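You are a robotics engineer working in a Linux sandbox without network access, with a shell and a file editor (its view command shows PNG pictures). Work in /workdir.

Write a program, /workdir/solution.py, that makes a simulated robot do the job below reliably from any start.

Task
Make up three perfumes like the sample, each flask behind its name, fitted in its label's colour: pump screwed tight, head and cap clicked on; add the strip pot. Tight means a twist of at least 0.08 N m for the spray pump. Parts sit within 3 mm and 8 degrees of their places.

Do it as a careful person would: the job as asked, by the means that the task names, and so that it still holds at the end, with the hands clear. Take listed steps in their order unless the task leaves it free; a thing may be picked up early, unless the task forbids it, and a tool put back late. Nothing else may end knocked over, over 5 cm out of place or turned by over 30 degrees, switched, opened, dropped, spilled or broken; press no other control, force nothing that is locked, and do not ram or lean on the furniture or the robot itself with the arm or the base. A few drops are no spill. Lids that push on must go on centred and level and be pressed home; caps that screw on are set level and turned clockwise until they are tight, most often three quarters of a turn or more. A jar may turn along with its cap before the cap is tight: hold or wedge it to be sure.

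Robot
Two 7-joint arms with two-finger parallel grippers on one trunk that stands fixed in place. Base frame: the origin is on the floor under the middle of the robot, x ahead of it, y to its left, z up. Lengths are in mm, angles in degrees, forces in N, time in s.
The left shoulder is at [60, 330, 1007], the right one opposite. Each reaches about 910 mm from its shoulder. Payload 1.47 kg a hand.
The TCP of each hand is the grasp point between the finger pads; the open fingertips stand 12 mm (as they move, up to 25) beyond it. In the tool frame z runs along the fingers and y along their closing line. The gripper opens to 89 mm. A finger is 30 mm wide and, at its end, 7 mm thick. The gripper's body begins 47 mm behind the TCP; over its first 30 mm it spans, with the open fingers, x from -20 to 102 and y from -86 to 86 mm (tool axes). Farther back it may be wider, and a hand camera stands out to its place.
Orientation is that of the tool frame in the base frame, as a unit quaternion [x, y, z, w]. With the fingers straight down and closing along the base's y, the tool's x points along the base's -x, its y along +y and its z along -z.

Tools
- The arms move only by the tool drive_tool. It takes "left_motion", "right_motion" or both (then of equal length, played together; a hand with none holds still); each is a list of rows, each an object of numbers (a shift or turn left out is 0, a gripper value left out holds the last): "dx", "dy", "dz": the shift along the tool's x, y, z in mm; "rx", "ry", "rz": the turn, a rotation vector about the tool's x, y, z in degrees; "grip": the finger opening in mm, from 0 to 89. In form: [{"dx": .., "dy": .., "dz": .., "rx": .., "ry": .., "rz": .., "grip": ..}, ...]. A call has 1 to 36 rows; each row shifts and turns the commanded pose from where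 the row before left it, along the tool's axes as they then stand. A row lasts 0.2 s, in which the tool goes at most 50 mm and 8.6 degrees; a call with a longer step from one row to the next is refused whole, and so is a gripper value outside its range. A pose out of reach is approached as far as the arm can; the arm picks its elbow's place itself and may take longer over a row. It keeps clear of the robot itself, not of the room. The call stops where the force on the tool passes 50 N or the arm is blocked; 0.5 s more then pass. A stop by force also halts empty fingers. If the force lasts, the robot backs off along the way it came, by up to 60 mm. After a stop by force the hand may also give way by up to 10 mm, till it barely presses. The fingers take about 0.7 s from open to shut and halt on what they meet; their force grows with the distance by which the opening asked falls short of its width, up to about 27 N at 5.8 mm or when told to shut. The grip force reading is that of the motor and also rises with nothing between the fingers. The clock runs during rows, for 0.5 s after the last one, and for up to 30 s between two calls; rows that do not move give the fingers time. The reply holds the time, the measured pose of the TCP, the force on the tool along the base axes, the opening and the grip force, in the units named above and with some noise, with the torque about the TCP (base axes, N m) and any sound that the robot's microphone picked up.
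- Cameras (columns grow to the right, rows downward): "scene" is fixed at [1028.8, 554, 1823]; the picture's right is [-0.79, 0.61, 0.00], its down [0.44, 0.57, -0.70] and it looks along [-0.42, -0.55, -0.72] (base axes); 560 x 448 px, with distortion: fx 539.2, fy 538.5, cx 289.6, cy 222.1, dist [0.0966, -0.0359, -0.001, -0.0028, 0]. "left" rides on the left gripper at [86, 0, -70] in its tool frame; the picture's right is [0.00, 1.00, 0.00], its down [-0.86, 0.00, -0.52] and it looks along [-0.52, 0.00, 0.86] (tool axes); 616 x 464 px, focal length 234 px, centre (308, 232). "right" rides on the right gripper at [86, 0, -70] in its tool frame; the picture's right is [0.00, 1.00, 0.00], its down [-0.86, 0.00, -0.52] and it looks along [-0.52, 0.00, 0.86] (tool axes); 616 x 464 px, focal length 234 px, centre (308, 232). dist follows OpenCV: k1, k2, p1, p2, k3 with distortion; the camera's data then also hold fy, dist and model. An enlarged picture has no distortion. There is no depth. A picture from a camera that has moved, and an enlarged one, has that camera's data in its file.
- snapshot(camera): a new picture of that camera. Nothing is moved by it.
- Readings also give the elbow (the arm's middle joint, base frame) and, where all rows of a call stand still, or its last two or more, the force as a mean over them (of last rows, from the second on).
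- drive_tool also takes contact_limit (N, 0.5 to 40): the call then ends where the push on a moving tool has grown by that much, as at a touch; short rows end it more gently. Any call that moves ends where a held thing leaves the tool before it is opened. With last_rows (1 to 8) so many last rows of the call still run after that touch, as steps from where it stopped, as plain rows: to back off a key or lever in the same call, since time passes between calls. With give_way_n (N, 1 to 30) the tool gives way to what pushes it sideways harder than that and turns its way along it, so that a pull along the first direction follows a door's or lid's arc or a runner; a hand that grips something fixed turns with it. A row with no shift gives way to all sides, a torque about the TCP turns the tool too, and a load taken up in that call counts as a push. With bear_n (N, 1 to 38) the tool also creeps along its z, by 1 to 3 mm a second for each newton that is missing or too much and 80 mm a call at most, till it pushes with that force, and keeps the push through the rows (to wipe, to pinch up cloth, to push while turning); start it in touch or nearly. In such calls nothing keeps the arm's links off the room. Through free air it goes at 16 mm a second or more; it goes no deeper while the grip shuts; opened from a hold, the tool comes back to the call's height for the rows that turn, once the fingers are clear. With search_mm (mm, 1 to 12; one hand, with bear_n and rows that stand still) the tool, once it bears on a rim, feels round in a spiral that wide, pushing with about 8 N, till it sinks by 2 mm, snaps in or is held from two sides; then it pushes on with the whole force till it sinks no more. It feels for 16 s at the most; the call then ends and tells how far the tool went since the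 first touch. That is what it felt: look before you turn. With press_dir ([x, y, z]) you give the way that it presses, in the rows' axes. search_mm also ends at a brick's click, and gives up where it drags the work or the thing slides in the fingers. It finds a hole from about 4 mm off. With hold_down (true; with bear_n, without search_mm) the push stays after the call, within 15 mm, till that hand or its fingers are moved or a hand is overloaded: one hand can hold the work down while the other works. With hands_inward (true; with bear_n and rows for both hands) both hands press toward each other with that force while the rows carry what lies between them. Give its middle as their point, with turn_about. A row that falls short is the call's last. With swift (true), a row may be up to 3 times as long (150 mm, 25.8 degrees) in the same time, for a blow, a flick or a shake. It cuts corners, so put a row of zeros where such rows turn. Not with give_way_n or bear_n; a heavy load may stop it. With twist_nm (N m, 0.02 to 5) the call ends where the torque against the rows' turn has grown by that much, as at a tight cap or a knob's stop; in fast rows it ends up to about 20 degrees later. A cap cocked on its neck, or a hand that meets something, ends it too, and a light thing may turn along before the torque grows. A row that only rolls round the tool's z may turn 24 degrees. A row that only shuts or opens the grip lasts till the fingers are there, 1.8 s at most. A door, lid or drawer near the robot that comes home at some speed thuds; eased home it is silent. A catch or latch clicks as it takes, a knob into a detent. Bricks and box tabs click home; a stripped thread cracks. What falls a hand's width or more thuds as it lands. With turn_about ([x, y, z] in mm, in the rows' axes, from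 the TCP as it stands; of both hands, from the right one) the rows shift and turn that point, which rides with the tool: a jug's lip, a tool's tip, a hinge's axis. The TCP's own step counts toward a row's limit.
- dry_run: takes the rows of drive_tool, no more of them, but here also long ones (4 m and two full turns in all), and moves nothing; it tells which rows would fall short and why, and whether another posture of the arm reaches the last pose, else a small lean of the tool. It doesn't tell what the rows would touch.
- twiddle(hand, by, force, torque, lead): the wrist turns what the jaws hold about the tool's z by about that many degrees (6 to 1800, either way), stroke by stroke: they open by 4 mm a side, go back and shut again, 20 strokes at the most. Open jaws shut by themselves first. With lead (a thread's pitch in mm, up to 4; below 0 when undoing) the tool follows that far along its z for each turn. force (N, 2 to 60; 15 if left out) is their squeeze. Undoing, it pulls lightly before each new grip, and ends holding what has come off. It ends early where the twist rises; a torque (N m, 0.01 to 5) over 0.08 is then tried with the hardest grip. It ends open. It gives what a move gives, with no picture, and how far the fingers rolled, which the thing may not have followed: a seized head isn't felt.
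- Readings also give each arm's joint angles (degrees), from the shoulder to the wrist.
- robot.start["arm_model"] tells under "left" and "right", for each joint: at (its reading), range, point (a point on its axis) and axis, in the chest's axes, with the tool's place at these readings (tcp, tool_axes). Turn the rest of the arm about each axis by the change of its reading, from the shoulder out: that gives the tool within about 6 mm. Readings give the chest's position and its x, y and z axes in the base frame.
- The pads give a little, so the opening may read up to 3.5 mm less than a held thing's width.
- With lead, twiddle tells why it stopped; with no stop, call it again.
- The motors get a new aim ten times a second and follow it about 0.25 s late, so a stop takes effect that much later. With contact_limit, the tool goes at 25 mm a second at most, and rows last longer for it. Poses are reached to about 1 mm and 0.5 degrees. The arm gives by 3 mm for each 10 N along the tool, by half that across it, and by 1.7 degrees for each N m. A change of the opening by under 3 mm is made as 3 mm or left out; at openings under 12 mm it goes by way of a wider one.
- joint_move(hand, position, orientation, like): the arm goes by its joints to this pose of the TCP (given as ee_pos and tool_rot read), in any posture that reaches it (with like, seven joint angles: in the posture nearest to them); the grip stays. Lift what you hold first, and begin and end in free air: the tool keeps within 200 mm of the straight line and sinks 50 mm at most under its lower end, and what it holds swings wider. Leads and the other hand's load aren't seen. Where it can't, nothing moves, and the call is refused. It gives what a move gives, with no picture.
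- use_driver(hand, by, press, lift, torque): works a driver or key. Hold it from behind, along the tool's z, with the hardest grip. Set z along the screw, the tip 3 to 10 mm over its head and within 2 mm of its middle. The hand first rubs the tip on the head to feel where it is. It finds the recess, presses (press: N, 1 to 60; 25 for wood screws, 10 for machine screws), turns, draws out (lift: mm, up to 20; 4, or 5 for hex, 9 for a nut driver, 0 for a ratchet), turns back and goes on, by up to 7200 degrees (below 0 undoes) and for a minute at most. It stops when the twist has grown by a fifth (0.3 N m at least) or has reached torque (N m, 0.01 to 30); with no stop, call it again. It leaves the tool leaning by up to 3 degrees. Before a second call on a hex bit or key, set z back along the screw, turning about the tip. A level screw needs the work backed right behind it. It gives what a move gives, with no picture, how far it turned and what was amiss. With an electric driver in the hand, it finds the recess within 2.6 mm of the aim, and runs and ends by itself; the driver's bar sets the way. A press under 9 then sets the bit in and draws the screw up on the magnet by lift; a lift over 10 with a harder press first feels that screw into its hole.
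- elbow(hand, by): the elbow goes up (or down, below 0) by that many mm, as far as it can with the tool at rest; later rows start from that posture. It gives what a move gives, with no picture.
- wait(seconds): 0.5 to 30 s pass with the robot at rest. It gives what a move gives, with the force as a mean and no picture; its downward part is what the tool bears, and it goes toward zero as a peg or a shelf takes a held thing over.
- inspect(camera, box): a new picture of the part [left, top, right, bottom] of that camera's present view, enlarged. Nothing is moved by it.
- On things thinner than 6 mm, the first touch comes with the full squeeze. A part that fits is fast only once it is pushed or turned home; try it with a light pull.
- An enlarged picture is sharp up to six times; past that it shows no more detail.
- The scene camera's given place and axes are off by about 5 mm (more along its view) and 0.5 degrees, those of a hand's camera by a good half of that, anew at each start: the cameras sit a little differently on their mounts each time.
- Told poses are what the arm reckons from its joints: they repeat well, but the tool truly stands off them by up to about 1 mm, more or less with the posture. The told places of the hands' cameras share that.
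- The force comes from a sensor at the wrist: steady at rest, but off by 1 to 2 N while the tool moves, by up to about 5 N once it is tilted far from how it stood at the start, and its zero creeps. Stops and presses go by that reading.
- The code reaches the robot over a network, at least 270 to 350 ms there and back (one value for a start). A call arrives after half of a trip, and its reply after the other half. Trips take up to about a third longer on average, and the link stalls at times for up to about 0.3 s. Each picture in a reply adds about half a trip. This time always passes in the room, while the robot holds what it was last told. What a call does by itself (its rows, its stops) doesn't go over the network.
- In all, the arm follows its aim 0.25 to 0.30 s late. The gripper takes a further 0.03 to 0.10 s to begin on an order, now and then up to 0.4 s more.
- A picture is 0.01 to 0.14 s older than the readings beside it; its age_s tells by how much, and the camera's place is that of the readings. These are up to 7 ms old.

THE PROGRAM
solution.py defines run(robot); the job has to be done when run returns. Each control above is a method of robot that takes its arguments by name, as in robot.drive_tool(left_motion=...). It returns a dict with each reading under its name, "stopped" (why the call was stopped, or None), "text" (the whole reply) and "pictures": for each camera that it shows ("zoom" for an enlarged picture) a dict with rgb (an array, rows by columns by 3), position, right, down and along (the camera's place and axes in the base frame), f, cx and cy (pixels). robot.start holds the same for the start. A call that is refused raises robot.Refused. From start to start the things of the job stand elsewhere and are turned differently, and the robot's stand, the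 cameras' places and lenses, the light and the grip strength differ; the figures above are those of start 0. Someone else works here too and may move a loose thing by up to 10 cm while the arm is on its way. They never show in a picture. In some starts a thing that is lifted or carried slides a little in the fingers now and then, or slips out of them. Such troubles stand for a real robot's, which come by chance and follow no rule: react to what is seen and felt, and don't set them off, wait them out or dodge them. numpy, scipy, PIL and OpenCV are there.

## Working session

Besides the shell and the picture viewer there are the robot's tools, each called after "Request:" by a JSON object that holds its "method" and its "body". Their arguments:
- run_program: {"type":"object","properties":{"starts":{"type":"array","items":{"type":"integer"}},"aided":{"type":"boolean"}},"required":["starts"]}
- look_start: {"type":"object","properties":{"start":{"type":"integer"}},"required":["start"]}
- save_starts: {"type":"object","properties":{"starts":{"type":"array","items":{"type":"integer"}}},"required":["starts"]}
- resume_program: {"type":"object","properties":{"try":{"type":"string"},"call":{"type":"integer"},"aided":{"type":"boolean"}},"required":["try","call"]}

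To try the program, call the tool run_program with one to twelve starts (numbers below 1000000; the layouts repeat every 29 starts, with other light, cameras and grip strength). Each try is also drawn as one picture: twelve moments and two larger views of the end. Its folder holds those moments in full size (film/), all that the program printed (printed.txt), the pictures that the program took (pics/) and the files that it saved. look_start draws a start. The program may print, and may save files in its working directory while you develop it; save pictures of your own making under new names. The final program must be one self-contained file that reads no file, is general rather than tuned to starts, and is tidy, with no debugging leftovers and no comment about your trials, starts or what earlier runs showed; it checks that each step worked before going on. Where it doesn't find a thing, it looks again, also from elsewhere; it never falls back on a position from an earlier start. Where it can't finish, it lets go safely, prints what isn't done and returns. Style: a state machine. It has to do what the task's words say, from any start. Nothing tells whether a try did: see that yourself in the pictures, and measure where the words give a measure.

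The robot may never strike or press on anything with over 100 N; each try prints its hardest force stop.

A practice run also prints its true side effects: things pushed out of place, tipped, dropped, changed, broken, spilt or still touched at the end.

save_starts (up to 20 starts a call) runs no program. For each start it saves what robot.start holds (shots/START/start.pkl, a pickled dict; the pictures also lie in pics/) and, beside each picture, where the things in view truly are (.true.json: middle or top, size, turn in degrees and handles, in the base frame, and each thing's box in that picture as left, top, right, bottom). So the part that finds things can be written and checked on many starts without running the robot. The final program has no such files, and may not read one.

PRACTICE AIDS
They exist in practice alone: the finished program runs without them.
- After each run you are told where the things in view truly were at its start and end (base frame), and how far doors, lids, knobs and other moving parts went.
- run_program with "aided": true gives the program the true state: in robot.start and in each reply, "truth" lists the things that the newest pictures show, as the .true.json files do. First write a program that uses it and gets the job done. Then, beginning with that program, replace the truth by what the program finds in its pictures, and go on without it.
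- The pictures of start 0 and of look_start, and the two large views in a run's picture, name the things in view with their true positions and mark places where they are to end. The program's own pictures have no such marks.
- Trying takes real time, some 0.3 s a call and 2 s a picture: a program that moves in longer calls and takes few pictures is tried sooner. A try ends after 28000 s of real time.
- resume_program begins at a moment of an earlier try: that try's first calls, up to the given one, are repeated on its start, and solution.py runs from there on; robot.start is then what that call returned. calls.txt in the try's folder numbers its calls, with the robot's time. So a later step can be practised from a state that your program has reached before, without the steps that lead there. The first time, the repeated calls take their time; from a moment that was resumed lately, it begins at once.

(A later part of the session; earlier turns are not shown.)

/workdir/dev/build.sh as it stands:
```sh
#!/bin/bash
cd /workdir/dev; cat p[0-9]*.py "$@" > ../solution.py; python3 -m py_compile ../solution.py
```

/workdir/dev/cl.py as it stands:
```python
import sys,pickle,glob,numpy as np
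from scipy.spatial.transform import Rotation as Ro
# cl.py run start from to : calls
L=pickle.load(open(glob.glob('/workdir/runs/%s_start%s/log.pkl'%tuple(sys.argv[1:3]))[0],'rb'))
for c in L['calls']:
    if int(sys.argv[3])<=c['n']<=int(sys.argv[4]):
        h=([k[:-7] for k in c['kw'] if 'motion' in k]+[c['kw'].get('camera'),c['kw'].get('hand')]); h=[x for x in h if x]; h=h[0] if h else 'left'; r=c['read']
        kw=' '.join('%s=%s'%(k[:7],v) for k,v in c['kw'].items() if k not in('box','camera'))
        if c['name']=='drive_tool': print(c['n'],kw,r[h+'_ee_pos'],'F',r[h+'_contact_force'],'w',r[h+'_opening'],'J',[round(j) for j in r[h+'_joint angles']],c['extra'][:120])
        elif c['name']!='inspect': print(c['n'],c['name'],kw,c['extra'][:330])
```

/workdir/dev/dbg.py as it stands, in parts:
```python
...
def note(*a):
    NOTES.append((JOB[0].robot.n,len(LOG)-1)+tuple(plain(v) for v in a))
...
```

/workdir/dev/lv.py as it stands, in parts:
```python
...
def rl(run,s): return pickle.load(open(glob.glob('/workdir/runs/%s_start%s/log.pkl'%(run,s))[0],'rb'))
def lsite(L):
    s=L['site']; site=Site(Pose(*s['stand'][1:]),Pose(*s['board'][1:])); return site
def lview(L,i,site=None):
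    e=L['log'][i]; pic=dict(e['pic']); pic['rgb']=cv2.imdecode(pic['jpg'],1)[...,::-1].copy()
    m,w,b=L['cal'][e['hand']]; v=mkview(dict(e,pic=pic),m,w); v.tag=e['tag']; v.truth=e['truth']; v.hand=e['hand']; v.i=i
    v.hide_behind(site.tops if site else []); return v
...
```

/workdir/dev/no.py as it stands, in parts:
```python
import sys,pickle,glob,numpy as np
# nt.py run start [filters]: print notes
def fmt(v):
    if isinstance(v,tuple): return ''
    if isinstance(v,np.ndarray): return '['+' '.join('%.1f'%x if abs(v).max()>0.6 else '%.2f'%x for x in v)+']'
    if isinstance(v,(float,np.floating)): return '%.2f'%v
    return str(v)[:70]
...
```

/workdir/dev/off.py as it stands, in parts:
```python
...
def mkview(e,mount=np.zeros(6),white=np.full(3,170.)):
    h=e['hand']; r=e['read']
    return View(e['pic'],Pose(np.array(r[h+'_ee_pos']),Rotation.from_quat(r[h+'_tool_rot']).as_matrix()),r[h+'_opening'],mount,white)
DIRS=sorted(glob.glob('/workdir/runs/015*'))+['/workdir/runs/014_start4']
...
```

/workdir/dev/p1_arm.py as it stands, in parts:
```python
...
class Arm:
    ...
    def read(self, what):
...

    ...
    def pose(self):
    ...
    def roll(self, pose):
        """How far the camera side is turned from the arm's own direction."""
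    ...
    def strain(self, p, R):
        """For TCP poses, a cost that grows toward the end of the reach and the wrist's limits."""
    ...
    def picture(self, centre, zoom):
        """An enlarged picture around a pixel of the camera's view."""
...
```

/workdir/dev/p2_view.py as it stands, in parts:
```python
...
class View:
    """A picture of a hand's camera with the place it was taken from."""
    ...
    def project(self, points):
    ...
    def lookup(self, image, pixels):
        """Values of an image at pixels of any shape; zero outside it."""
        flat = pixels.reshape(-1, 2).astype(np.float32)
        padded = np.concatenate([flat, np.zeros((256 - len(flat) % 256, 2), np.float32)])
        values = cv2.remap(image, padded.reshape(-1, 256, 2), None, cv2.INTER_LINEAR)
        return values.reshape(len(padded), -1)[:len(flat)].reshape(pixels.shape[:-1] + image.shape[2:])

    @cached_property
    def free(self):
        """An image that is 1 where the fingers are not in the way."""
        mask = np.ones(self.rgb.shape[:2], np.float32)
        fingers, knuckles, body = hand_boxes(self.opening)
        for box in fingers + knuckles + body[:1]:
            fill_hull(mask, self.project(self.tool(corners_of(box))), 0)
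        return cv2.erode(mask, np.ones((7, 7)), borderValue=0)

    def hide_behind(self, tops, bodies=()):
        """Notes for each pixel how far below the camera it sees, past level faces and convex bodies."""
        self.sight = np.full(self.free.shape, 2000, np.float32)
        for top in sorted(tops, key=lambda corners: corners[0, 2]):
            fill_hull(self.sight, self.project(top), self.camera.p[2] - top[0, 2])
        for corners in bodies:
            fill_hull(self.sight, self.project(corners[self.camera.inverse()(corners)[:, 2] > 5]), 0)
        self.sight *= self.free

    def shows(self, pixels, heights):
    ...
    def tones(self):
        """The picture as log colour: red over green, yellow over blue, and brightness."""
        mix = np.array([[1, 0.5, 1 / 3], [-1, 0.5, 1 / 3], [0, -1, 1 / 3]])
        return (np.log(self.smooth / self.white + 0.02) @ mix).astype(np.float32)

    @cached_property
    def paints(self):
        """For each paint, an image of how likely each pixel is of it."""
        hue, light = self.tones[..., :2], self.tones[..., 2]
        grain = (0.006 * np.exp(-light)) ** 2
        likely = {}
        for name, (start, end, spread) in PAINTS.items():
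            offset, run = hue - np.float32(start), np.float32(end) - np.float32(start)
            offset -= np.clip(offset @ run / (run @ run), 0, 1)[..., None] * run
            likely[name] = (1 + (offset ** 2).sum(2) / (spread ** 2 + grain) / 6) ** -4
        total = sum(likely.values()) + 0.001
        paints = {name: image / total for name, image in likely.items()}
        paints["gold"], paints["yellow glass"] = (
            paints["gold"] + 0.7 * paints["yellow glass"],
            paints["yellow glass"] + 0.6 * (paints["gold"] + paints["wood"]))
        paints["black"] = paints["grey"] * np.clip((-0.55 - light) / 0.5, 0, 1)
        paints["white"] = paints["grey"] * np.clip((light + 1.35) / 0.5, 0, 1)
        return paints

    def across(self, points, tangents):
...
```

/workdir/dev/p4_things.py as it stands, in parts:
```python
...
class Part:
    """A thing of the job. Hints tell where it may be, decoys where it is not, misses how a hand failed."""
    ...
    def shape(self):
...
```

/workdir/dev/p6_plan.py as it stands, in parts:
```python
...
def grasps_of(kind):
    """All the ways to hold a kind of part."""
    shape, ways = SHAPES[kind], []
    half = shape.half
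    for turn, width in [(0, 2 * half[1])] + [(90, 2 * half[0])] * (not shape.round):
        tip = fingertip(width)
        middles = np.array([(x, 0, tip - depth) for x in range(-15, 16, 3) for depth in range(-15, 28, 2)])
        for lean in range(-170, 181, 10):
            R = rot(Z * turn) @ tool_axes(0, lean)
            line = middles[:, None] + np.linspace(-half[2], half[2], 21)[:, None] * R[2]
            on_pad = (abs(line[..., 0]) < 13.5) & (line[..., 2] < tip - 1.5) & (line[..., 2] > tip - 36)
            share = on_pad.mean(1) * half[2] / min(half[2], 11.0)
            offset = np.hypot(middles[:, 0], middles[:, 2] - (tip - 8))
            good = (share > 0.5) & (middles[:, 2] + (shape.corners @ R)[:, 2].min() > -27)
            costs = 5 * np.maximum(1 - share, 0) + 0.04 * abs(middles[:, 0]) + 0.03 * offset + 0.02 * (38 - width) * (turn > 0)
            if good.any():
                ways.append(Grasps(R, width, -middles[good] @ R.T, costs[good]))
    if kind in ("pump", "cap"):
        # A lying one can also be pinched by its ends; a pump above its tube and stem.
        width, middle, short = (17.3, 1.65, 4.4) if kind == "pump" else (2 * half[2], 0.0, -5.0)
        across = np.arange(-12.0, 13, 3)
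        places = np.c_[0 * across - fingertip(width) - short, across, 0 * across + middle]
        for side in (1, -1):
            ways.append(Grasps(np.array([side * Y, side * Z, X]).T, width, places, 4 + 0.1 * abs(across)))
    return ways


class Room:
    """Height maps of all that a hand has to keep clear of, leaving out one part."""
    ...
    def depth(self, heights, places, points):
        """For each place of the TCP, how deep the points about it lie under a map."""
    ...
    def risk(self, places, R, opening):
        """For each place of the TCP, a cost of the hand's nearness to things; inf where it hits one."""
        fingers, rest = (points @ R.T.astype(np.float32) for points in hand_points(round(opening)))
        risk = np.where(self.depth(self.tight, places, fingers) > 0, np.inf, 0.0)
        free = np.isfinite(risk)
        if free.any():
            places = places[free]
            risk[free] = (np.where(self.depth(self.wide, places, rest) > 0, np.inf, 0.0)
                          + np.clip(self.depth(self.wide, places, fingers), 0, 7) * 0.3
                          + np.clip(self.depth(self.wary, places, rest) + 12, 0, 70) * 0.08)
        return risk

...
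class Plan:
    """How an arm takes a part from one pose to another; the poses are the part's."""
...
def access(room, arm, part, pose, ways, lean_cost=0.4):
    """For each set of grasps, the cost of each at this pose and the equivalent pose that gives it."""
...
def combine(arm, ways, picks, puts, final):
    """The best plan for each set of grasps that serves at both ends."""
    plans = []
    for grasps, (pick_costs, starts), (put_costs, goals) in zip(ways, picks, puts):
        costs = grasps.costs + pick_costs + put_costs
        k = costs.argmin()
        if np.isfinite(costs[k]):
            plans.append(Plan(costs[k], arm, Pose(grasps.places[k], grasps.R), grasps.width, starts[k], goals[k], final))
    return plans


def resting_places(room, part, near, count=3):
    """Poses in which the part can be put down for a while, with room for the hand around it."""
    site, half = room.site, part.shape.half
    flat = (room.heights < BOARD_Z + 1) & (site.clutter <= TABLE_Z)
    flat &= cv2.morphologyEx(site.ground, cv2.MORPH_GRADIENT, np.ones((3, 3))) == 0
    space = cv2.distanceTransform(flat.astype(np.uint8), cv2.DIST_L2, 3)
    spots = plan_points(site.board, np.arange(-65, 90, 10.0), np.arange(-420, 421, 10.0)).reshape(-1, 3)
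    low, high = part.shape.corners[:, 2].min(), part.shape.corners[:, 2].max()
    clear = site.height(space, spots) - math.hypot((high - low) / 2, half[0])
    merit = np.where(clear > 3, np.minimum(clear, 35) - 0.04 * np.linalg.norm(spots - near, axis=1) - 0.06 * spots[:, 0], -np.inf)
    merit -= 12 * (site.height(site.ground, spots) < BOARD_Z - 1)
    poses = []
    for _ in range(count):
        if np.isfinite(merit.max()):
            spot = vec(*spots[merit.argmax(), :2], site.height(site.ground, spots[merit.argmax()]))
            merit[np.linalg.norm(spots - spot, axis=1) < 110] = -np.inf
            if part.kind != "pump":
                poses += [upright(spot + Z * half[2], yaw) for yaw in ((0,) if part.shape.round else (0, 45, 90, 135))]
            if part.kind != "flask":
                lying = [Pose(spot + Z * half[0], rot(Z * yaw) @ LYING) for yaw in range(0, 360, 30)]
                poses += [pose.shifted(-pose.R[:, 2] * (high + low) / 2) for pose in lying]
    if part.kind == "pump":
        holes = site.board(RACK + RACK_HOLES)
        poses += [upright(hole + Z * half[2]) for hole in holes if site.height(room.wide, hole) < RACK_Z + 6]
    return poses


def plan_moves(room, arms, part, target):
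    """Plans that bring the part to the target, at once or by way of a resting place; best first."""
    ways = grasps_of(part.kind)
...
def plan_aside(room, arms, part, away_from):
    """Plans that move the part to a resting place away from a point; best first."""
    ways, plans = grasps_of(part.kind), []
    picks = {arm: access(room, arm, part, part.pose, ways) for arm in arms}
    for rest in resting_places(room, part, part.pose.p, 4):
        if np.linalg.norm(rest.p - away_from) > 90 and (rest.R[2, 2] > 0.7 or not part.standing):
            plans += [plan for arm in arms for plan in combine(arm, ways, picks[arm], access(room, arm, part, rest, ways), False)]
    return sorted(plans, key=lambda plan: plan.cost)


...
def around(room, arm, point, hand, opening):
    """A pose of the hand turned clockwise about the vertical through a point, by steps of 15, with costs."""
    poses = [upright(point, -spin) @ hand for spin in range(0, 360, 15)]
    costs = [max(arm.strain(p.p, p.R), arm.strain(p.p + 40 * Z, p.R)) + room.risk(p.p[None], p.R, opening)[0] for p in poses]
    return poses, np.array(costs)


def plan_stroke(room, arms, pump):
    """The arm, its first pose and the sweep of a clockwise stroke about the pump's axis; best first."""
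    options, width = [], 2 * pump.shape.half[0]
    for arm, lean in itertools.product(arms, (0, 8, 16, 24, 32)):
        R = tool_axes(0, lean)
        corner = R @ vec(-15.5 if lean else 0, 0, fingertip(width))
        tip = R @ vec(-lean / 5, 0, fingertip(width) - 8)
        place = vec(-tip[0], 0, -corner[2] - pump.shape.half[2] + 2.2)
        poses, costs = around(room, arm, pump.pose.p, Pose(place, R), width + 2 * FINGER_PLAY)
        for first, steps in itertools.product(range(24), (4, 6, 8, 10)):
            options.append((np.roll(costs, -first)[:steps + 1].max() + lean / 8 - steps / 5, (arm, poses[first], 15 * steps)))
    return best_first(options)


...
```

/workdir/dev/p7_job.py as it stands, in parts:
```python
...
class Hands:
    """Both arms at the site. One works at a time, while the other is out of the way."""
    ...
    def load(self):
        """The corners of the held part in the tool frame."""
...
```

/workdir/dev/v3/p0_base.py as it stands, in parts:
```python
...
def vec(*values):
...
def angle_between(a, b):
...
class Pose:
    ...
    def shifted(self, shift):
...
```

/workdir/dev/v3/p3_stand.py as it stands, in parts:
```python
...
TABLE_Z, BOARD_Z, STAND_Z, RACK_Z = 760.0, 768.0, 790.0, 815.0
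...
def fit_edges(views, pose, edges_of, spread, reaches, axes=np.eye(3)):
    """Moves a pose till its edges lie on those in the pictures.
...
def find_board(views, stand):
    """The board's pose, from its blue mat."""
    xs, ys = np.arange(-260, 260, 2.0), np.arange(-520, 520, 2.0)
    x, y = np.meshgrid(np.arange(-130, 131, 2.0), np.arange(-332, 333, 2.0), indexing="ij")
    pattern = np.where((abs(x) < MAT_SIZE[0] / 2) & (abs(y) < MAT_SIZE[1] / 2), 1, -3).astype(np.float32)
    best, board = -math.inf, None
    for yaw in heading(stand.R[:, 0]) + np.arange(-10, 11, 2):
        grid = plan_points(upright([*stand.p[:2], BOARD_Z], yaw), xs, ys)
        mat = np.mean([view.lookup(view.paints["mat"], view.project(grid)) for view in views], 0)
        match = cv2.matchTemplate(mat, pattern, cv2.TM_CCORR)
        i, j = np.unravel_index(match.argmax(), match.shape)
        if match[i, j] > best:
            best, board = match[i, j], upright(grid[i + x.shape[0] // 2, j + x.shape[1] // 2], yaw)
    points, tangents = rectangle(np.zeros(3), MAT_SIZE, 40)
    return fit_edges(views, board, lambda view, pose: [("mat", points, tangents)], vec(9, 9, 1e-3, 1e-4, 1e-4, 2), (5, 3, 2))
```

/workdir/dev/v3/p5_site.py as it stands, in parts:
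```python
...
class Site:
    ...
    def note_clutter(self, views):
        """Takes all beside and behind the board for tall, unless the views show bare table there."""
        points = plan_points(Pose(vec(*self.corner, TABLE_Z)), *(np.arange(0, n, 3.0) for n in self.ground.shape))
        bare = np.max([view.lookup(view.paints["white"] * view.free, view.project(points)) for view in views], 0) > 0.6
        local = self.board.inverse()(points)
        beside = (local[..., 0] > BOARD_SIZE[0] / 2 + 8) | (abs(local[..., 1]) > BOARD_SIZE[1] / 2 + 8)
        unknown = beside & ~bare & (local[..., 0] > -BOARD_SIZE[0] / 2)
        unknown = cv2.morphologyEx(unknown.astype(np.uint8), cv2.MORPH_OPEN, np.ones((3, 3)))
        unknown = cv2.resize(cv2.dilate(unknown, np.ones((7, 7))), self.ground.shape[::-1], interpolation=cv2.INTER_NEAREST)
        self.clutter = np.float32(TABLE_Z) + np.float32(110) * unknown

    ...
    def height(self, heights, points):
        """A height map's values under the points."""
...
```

View /workdir/v/m.png

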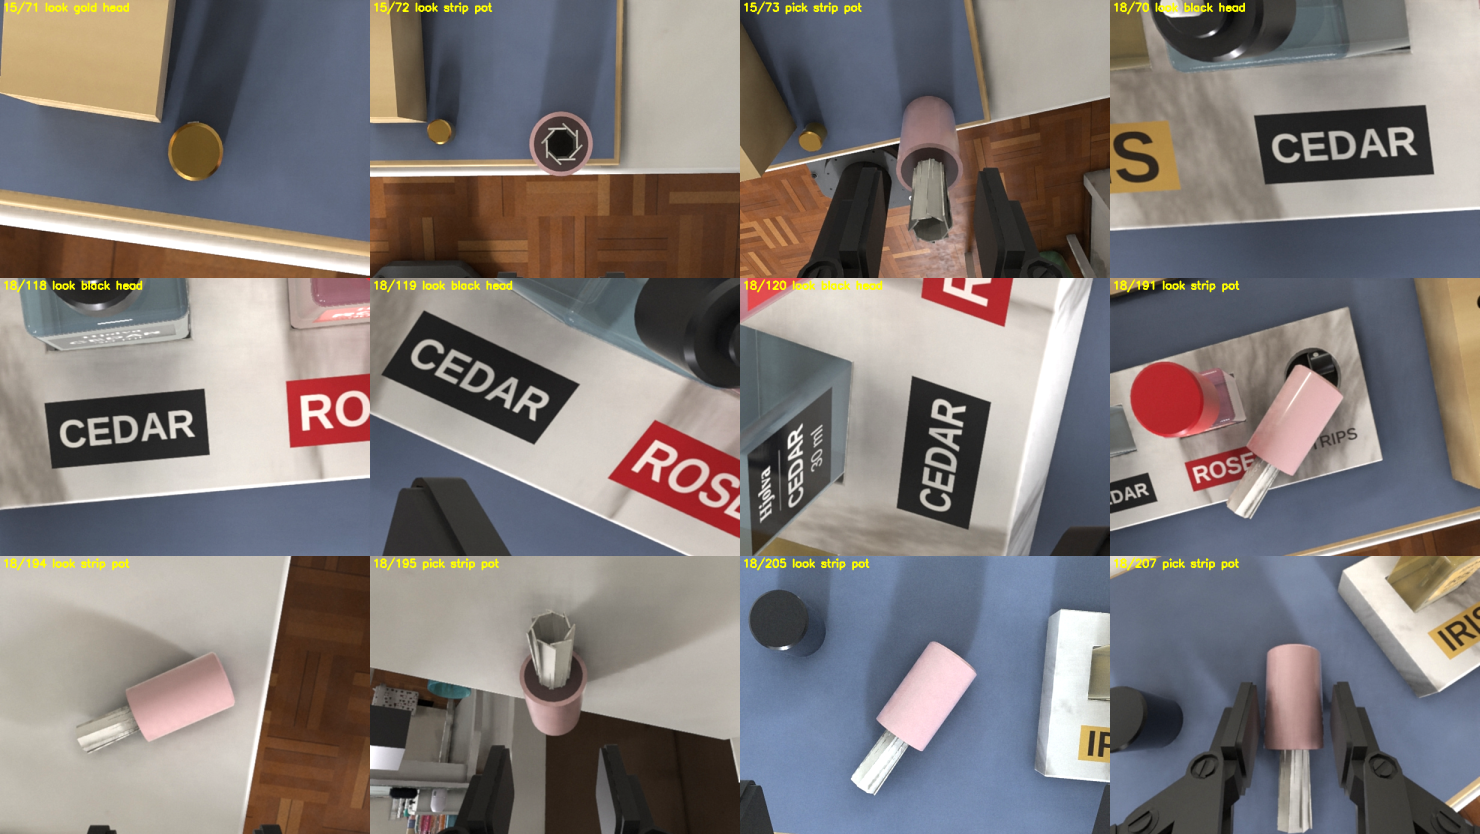

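```bash
cd /workdir/dev
grep -n "paints\[" p[0-9]*.py; grep -n "\.rgb" p[0-9]*.py; python cl.py 017 11 1 700 | grep -B3 "held thing" | cut -c1-150;  python cl.py 018 10 1 700 | grep -B3 "held thing" | cut -c1-150; python no.py 017 11 scan | cut -c1-200;  python no.py 018 10 scan | cut -c1-200
```

```text
p2_view.py:96:        paints["gold"], paints["yellow glass"] = (
p2_view.py:97:            paints["gold"] + 0.7 * paints["yellow glass"],
p2_view.py:98:            paints["yellow glass"] + 0.6 * (paints["gold"] + paints["wood"]))
p2_view.py:99:        paints["black"] = paints["grey"] * np.clip((-0.55 - light) / 0.5, 0, 1)
p2_view.py:100:        paints["white"] = paints["grey"] * np.clip((light + 1.35) / 0.5, 0, 1)
p2_view.py:122:            inner, outer = (profile(self.paints[paint], shift)[:, 2:-2] for shift in (-3, 3))
p3_stand.py:149:        mat = np.mean([view.lookup(view.paints["mat"], view.project(grid)) for view in views], 0)
p4_things.py:143:        paint = view.lookup(view.paints[self.paint_of(piece)], probes)
p4_things.py:170:            return 1 - np.mean([view.lookup(view.paints[self.paint], view.project(neck)) for view in views])
p5_site.py:21:        bare = np.max([view.lookup(view.paints["white"] * view.free, view.project(points)) for view in views], 0) > 0.6
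p5_site.py:64:            paint = np.array([cv2.blur(view.lookup(view.paints[part.paint], p), (7, 7)) for view, p in zip(views, pixels)])
p7_job.py:87:            row += [facing * view.lookup(view.paints[colour], view.project(points)).mean() for colour in COLOURS]
p2_view.py:28:        self.rgb, self.f = picture["rgb"], picture["f"]
p2_view.py:34:        self.smooth = cv2.GaussianBlur(self.rgb.astype(np.float32), (0, 0), 0.8)
p2_view.py:60:        mask = np.ones(self.rgb.shape[:2], np.float32)
65 left_mo=10 contact=5.0 [713.6, 159.9, 815.3] F [0.1, 0.2, 0.5] w 45.5 J [-10, 53, 34, 74, -21, 57, -56] 
67 left_mo=1 [713.6, 160.0, 815.9] F [0.1, 0.3, 0.2] w 38.1 J [-11, 53, 34, 74, -21, 57, -56] 
69 dry_run left_mo=5 every row is in reach
70 left_mo=15 [712.7, 147.6, 851.0] F [0.7, -0.1, 1.6] w 14.8 J [-9, 50, 35, 73, -21, 60, -46] stopped in row 5 (left hand): the held thing left the t
482 left_mo=8 contact=5.0 [543.3, 270.8, 810.7] F [0.1, -0.3, -0.6] w 36.8 J [110, -54, -101, 126, -62, 53, -11] 
484 left_mo=1 [543.2, 271.0, 810.6] F [0.0, -0.3, -0.4] w 28.9 J [110, -54, -101, 126, -62, 53, -11] 
485 dry_run left_mo=4 every row is in reach
486 left_mo=16 [568.1, 140.7, 922.4] F [0.1, -0.2, -0.3] w 0.0 J [130, -51, -93, 108, -50, 67, -19] heard: thud | stopped in row 9 (left hand): the he
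== _start11
== _start10
430/66 scan [('gold cap', ([654.0, 179.0, 782.0], np.False_)), ('black cap', ([615
514/81 scan [('gold cap', ([654.0, 178.0, 782.0], np.False_)), ('red cap', ([554.0
```

```bash
cd /workdir/dev; cat > t13.py <<'E'
from lv import *
class R0:
    def __init__(s,st): s.start=st
def world(run,s):
    L=rl(run,s); site=lsite(L); site.parts=[Part(k,p,n,q and Pose(*q[1:])) for k,p,n,q in L['site']['parts']]
    H=Hands(R0(pickle.load(open('/workdir/shots/%d/start.pkl'%(int(s)%29),'rb')))); H.site=site
    return L,site,H
if __name__=='__main__':
    L,site,H=world('019',15); P={p.name:p for p in site.parts}; part=P['gold head']
    print(part.pose.p,site.board.p,site.tops[3])
    room=Room(site,part); ways=grasps_of('head')
    for arm in H.arms:
        for g,(c,p) in zip(ways,access(room,arm,part,part.pose,ways)):
            if np.isfinite(c.min()): print(arm.name,'lean',angle_between(g.R[:,2],-Z).round(),c.min(),np.isfinite(c).sum())
    site.note_clutter([lview(L,i) for i in(6,7,8,9,15,16,17,18)])
    room=Room(site,part)
    tgt=P['gold pump'].pose.shifted(16.7*Z)
    print([(round(p.cost,1),p.arm.name) for p in plan_moves(room,H.arms,part,tgt)])
E
python t13.py
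```

```text
[ 516.2  -265.46  773.83] [614.77 -49.87 768.  ] [[ 509.34 -255.76  815.  ]
 [ 509.41 -223.56  815.  ]
 [ 719.34 -256.19  815.  ]
 [ 719.41 -223.99  815.  ]]
[]
```

```bash
cd /workdir/dev; python - <<'E'
def sub(f,a,b):
    s=open(f).read(); assert s.count(a)==1,(f,a,s.count(a)); open(f,'w').write(s.replace(a,b))
f='p2_view.py'
sub(f,'''        self.rgb, self.f = picture["rgb"], picture["f"]
        self.centre = vec(picture["cx"], picture["cy"]) - 0.5
''','''        self.f, self.centre = picture["f"], vec(picture["cx"], picture["cy"]) - 0.5
''')
sub(f,'cv2.GaussianBlur(self.rgb.astype(np.float32), (0, 0), 0.8)','cv2.GaussianBlur(picture["rgb"].astype(np.float32), (0, 0), 0.8)')
sub(f,'np.ones(self.rgb.shape[:2], np.float32)','np.ones(self.smooth.shape[:2], np.float32)')
sub(f,'''        """Values of an image at pixels of any shape; zero outside it."""''','''        """Values of an image at pixels of any shape; zero outside it. Bytes stand for 0 to 1."""''')
sub(f,'''        return values.reshape(len(padded), -1)[:len(flat)].reshape(pixels.shape[:-1] + image.shape[2:])
''','''        values = values.reshape(len(padded), -1)[:len(flat)].reshape(pixels.shape[:-1] + image.shape[2:])
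        return values / np.float32(255) if image.dtype == np.uint8 else values
''')
sub(f,'''        mask = np.ones(self.smooth.shape[:2], np.float32)
''','''        mask = np.full(self.smooth.shape[:2], 255, np.uint8)
''')
sub(f,'''An image that is 1 where''','''An image that is set where''')
sub(f,'''        self.sight *= self.free
''','''        self.sight *= self.free > 0
''')
sub(f,'''        mix = np.array([[1, 0.5, 1 / 3], [-1, 0.5, 1 / 3], [0, -1, 1 / 3]])
        return (np.log(self.smooth / self.white + 0.02) @ mix).astype(np.float32)
''','''        mix = np.float32([[1, 0.5, 1 / 3], [-1, 0.5, 1 / 3], [0, -1, 1 / 3]])
        return np.log(self.smooth / np.float32(self.white) + 0.02) @ mix
''')
sub(f,'''        return paints
''','''        return {name: cv2.convertScaleAbs(image, alpha=255) for name, image in paints.items()}
''')
sub('p5_site.py','''        bare = np.max([view.lookup(view.paints["white"] * view.free, view.project(points)) for view in views], 0) > 0.6
''','''        white = [view.lookup(view.paints["white"] & view.free, view.project(points)) for view in views]
''')
sub('p5_site.py','unknown = beside & ~bare &','unknown = beside & (np.max(white, 0) < 0.6) &')
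sub('p5_site.py','''        unknown = cv2.resize(cv2.dilate(unknown, np.ones((7, 7))), self.ground.shape[::-1], interpolation=cv2.INTER_NEAREST)
''','''        unknown = cv2.dilate(unknown, np.ones((7, 7))).repeat(3, 0).repeat(3, 1)
''')
sub('p5_site.py','''            paint = np.array([cv2.blur(view.lookup(view.paints[part.paint], p), (7, 7)) for view, p in zip(views, pixels)])
''','''            paint = np.array([cv2.blur(view.lookup(view.paints[part.paint], p), (7, 7))
                              for view, p in zip(views, pixels)])
''')
sub('p3_stand.py','''    return fit_edges(views, board, lambda view, pose: [("mat", points, tangents)], vec(9, 9, 1e-3, 1e-4, 1e-4, 2), (5, 3, 2))''',
'''    spread = vec(9, 9, 1e-3, 1e-4, 1e-4, 2)
    return fit_edges(views, board, lambda view, pose: [("mat", points, tangents)], spread, (5, 3, 2))''')
sub('p3_stand.py','''    return pose



def calibrate''','''    return pose


def calibrate''')
f='p6_plan.py'
sub(f,'''            risk[free] = (np.where(self.depth(self.wide, places, rest) > 0, np.inf, 0.0)
''','''            risk[free] = (np.where(self.depth(self.tight, places, rest) > 0, np.inf, 0.0)
                          + np.where(self.depth(self.wide, places, rest) > 0, 12.0, 0.0)
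''')
sub(f,'''            costs = 5 * np.maximum(1 - share, 0) + 0.04 * abs(middles[:, 0]) + 0.03 * offset + 0.02 * (38 - width) * (turn > 0)
''','''            costs = 5 * np.maximum(1 - share, 0) + 0.04 * abs(middles[:, 0]) + 0.03 * offset + turn / 360
''')
sub(f,'''            plans.append(Plan(costs[k], arm, Pose(grasps.places[k], grasps.R), grasps.width, starts[k], goals[k], final))
''','''            grasp = Pose(grasps.places[k], grasps.R)
            plans.append(Plan(costs[k], arm, grasp, grasps.width, starts[k], goals[k], final))
''')
sub(f,'''    merit = np.where(clear > 3, np.minimum(clear, 35) - 0.04 * np.linalg.norm(spots - near, axis=1) - 0.06 * spots[:, 0], -np.inf)
    merit -= 12 * (site.height(site.ground, spots) < BOARD_Z - 1)
''','''    merit = np.where(clear > 3, np.minimum(clear, 35), -np.inf) - 0.04 * np.linalg.norm(spots - near, axis=1)
    merit -= 0.06 * spots[:, 0] + 12 * (site.height(site.ground, spots) < BOARD_Z - 1)
''')
sub(f,'''            plans += [plan for arm in arms for plan in combine(arm, ways, picks[arm], access(room, arm, part, rest, ways), False)]
''','''            for arm in arms:
                plans += combine(arm, ways, picks[arm], access(room, arm, part, rest, ways), False)
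''')
sub(f,'''    costs = [max(arm.strain(p.p, p.R), arm.strain(p.p + 40 * Z, p.R)) + room.risk(p.p[None], p.R, opening)[0] for p in poses]
''','''    costs = [max(arm.strain(p.p, p.R), arm.strain(p.p + 40 * Z, p.R)) + room.risk(p.p[None], p.R, opening)[0]
             for p in poses]
''')
sub(f,'''            options.append((np.roll(costs, -first)[:steps + 1].max() + lean / 8 - steps / 5, (arm, poses[first], 15 * steps)))
''','''            worst = np.roll(costs, -first)[:steps + 1].max()
            options.append((worst + lean / 8 - steps / 5, (arm, poses[first], 15 * steps)))
''')
sub('off.py','''    return View(e['pic'],Pose(np.array(r[h+'_ee_pos']),Rotation.from_quat(r[h+'_tool_rot']).as_matrix()),r[h+'_opening'],mount,white)''',
'''    v=View(e['pic'],Pose(np.array(r[h+'_ee_pos']),Rotation.from_quat(r[h+'_tool_rot']).as_matrix()),r[h+'_opening'],mount,white); v.rgb=e['pic']['rgb']; return v''')
E
python t12.py 15; python t13.py; python -c "
import numpy, cv2, scipy; print(numpy.__version__, cv2.__version__, scipy.__version__)"; python - <<'E'
import pickle
s=pickle.load(open('/workdir/shots/0/start.pkl','rb')); print(s['pictures']['left']['rgb'].dtype)
E
```

```text
import cpu 0.6 peak MB 90 now 90
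log cpu 0.7 peak MB 108 now 106
site cpu 0.7 peak MB 117 now 117
0.7186609686609686
cal cpu 1.3 peak MB 168 now 169
0.6862535612535613
cal cpu 2.1 peak MB 221 now 211
board cpu 3.6 peak MB 258 now 258
clutter cpu 3.7 peak MB 271 now 261
search cpu 23.6 peak MB 271 now 261
room cpu 23.6 peak MB 271 now 271
[ 516.2  -265.46  773.83] [614.77 -49.87 768.  ] [[ 509.34 -255.76  815.  ]
 [ 509.41 -223.56  815.  ]
 [ 719.34 -256.19  815.  ]
 [ 719.41 -223.99  815.  ]]
right lean 0.0 15.394083330486609 2
[(np.float64(18.7), 'right'), (np.float64(22.0), 'right'), (np.float64(22.4), 'right'), (np.float64(22.5), 'right')]
2.3.5 4.12.0 1.16.1
uint8
```

```bash
cd /workdir/dev; cat > final.sh <<'E'
#!/bin/sh
# the tidy build: modules without the logging lines
cd /workdir/dev && cat p[0-9]*.py | grep -v '^ *note(' > ../solution.py
E
chmod +x final.sh; ./build.sh dbg.py; rm -rf ../runs/019_start{0,1,14,17,20,21,24,25,26,28}/pics ../runs/01[5-8]*/pics
```

```text
(no output)
```

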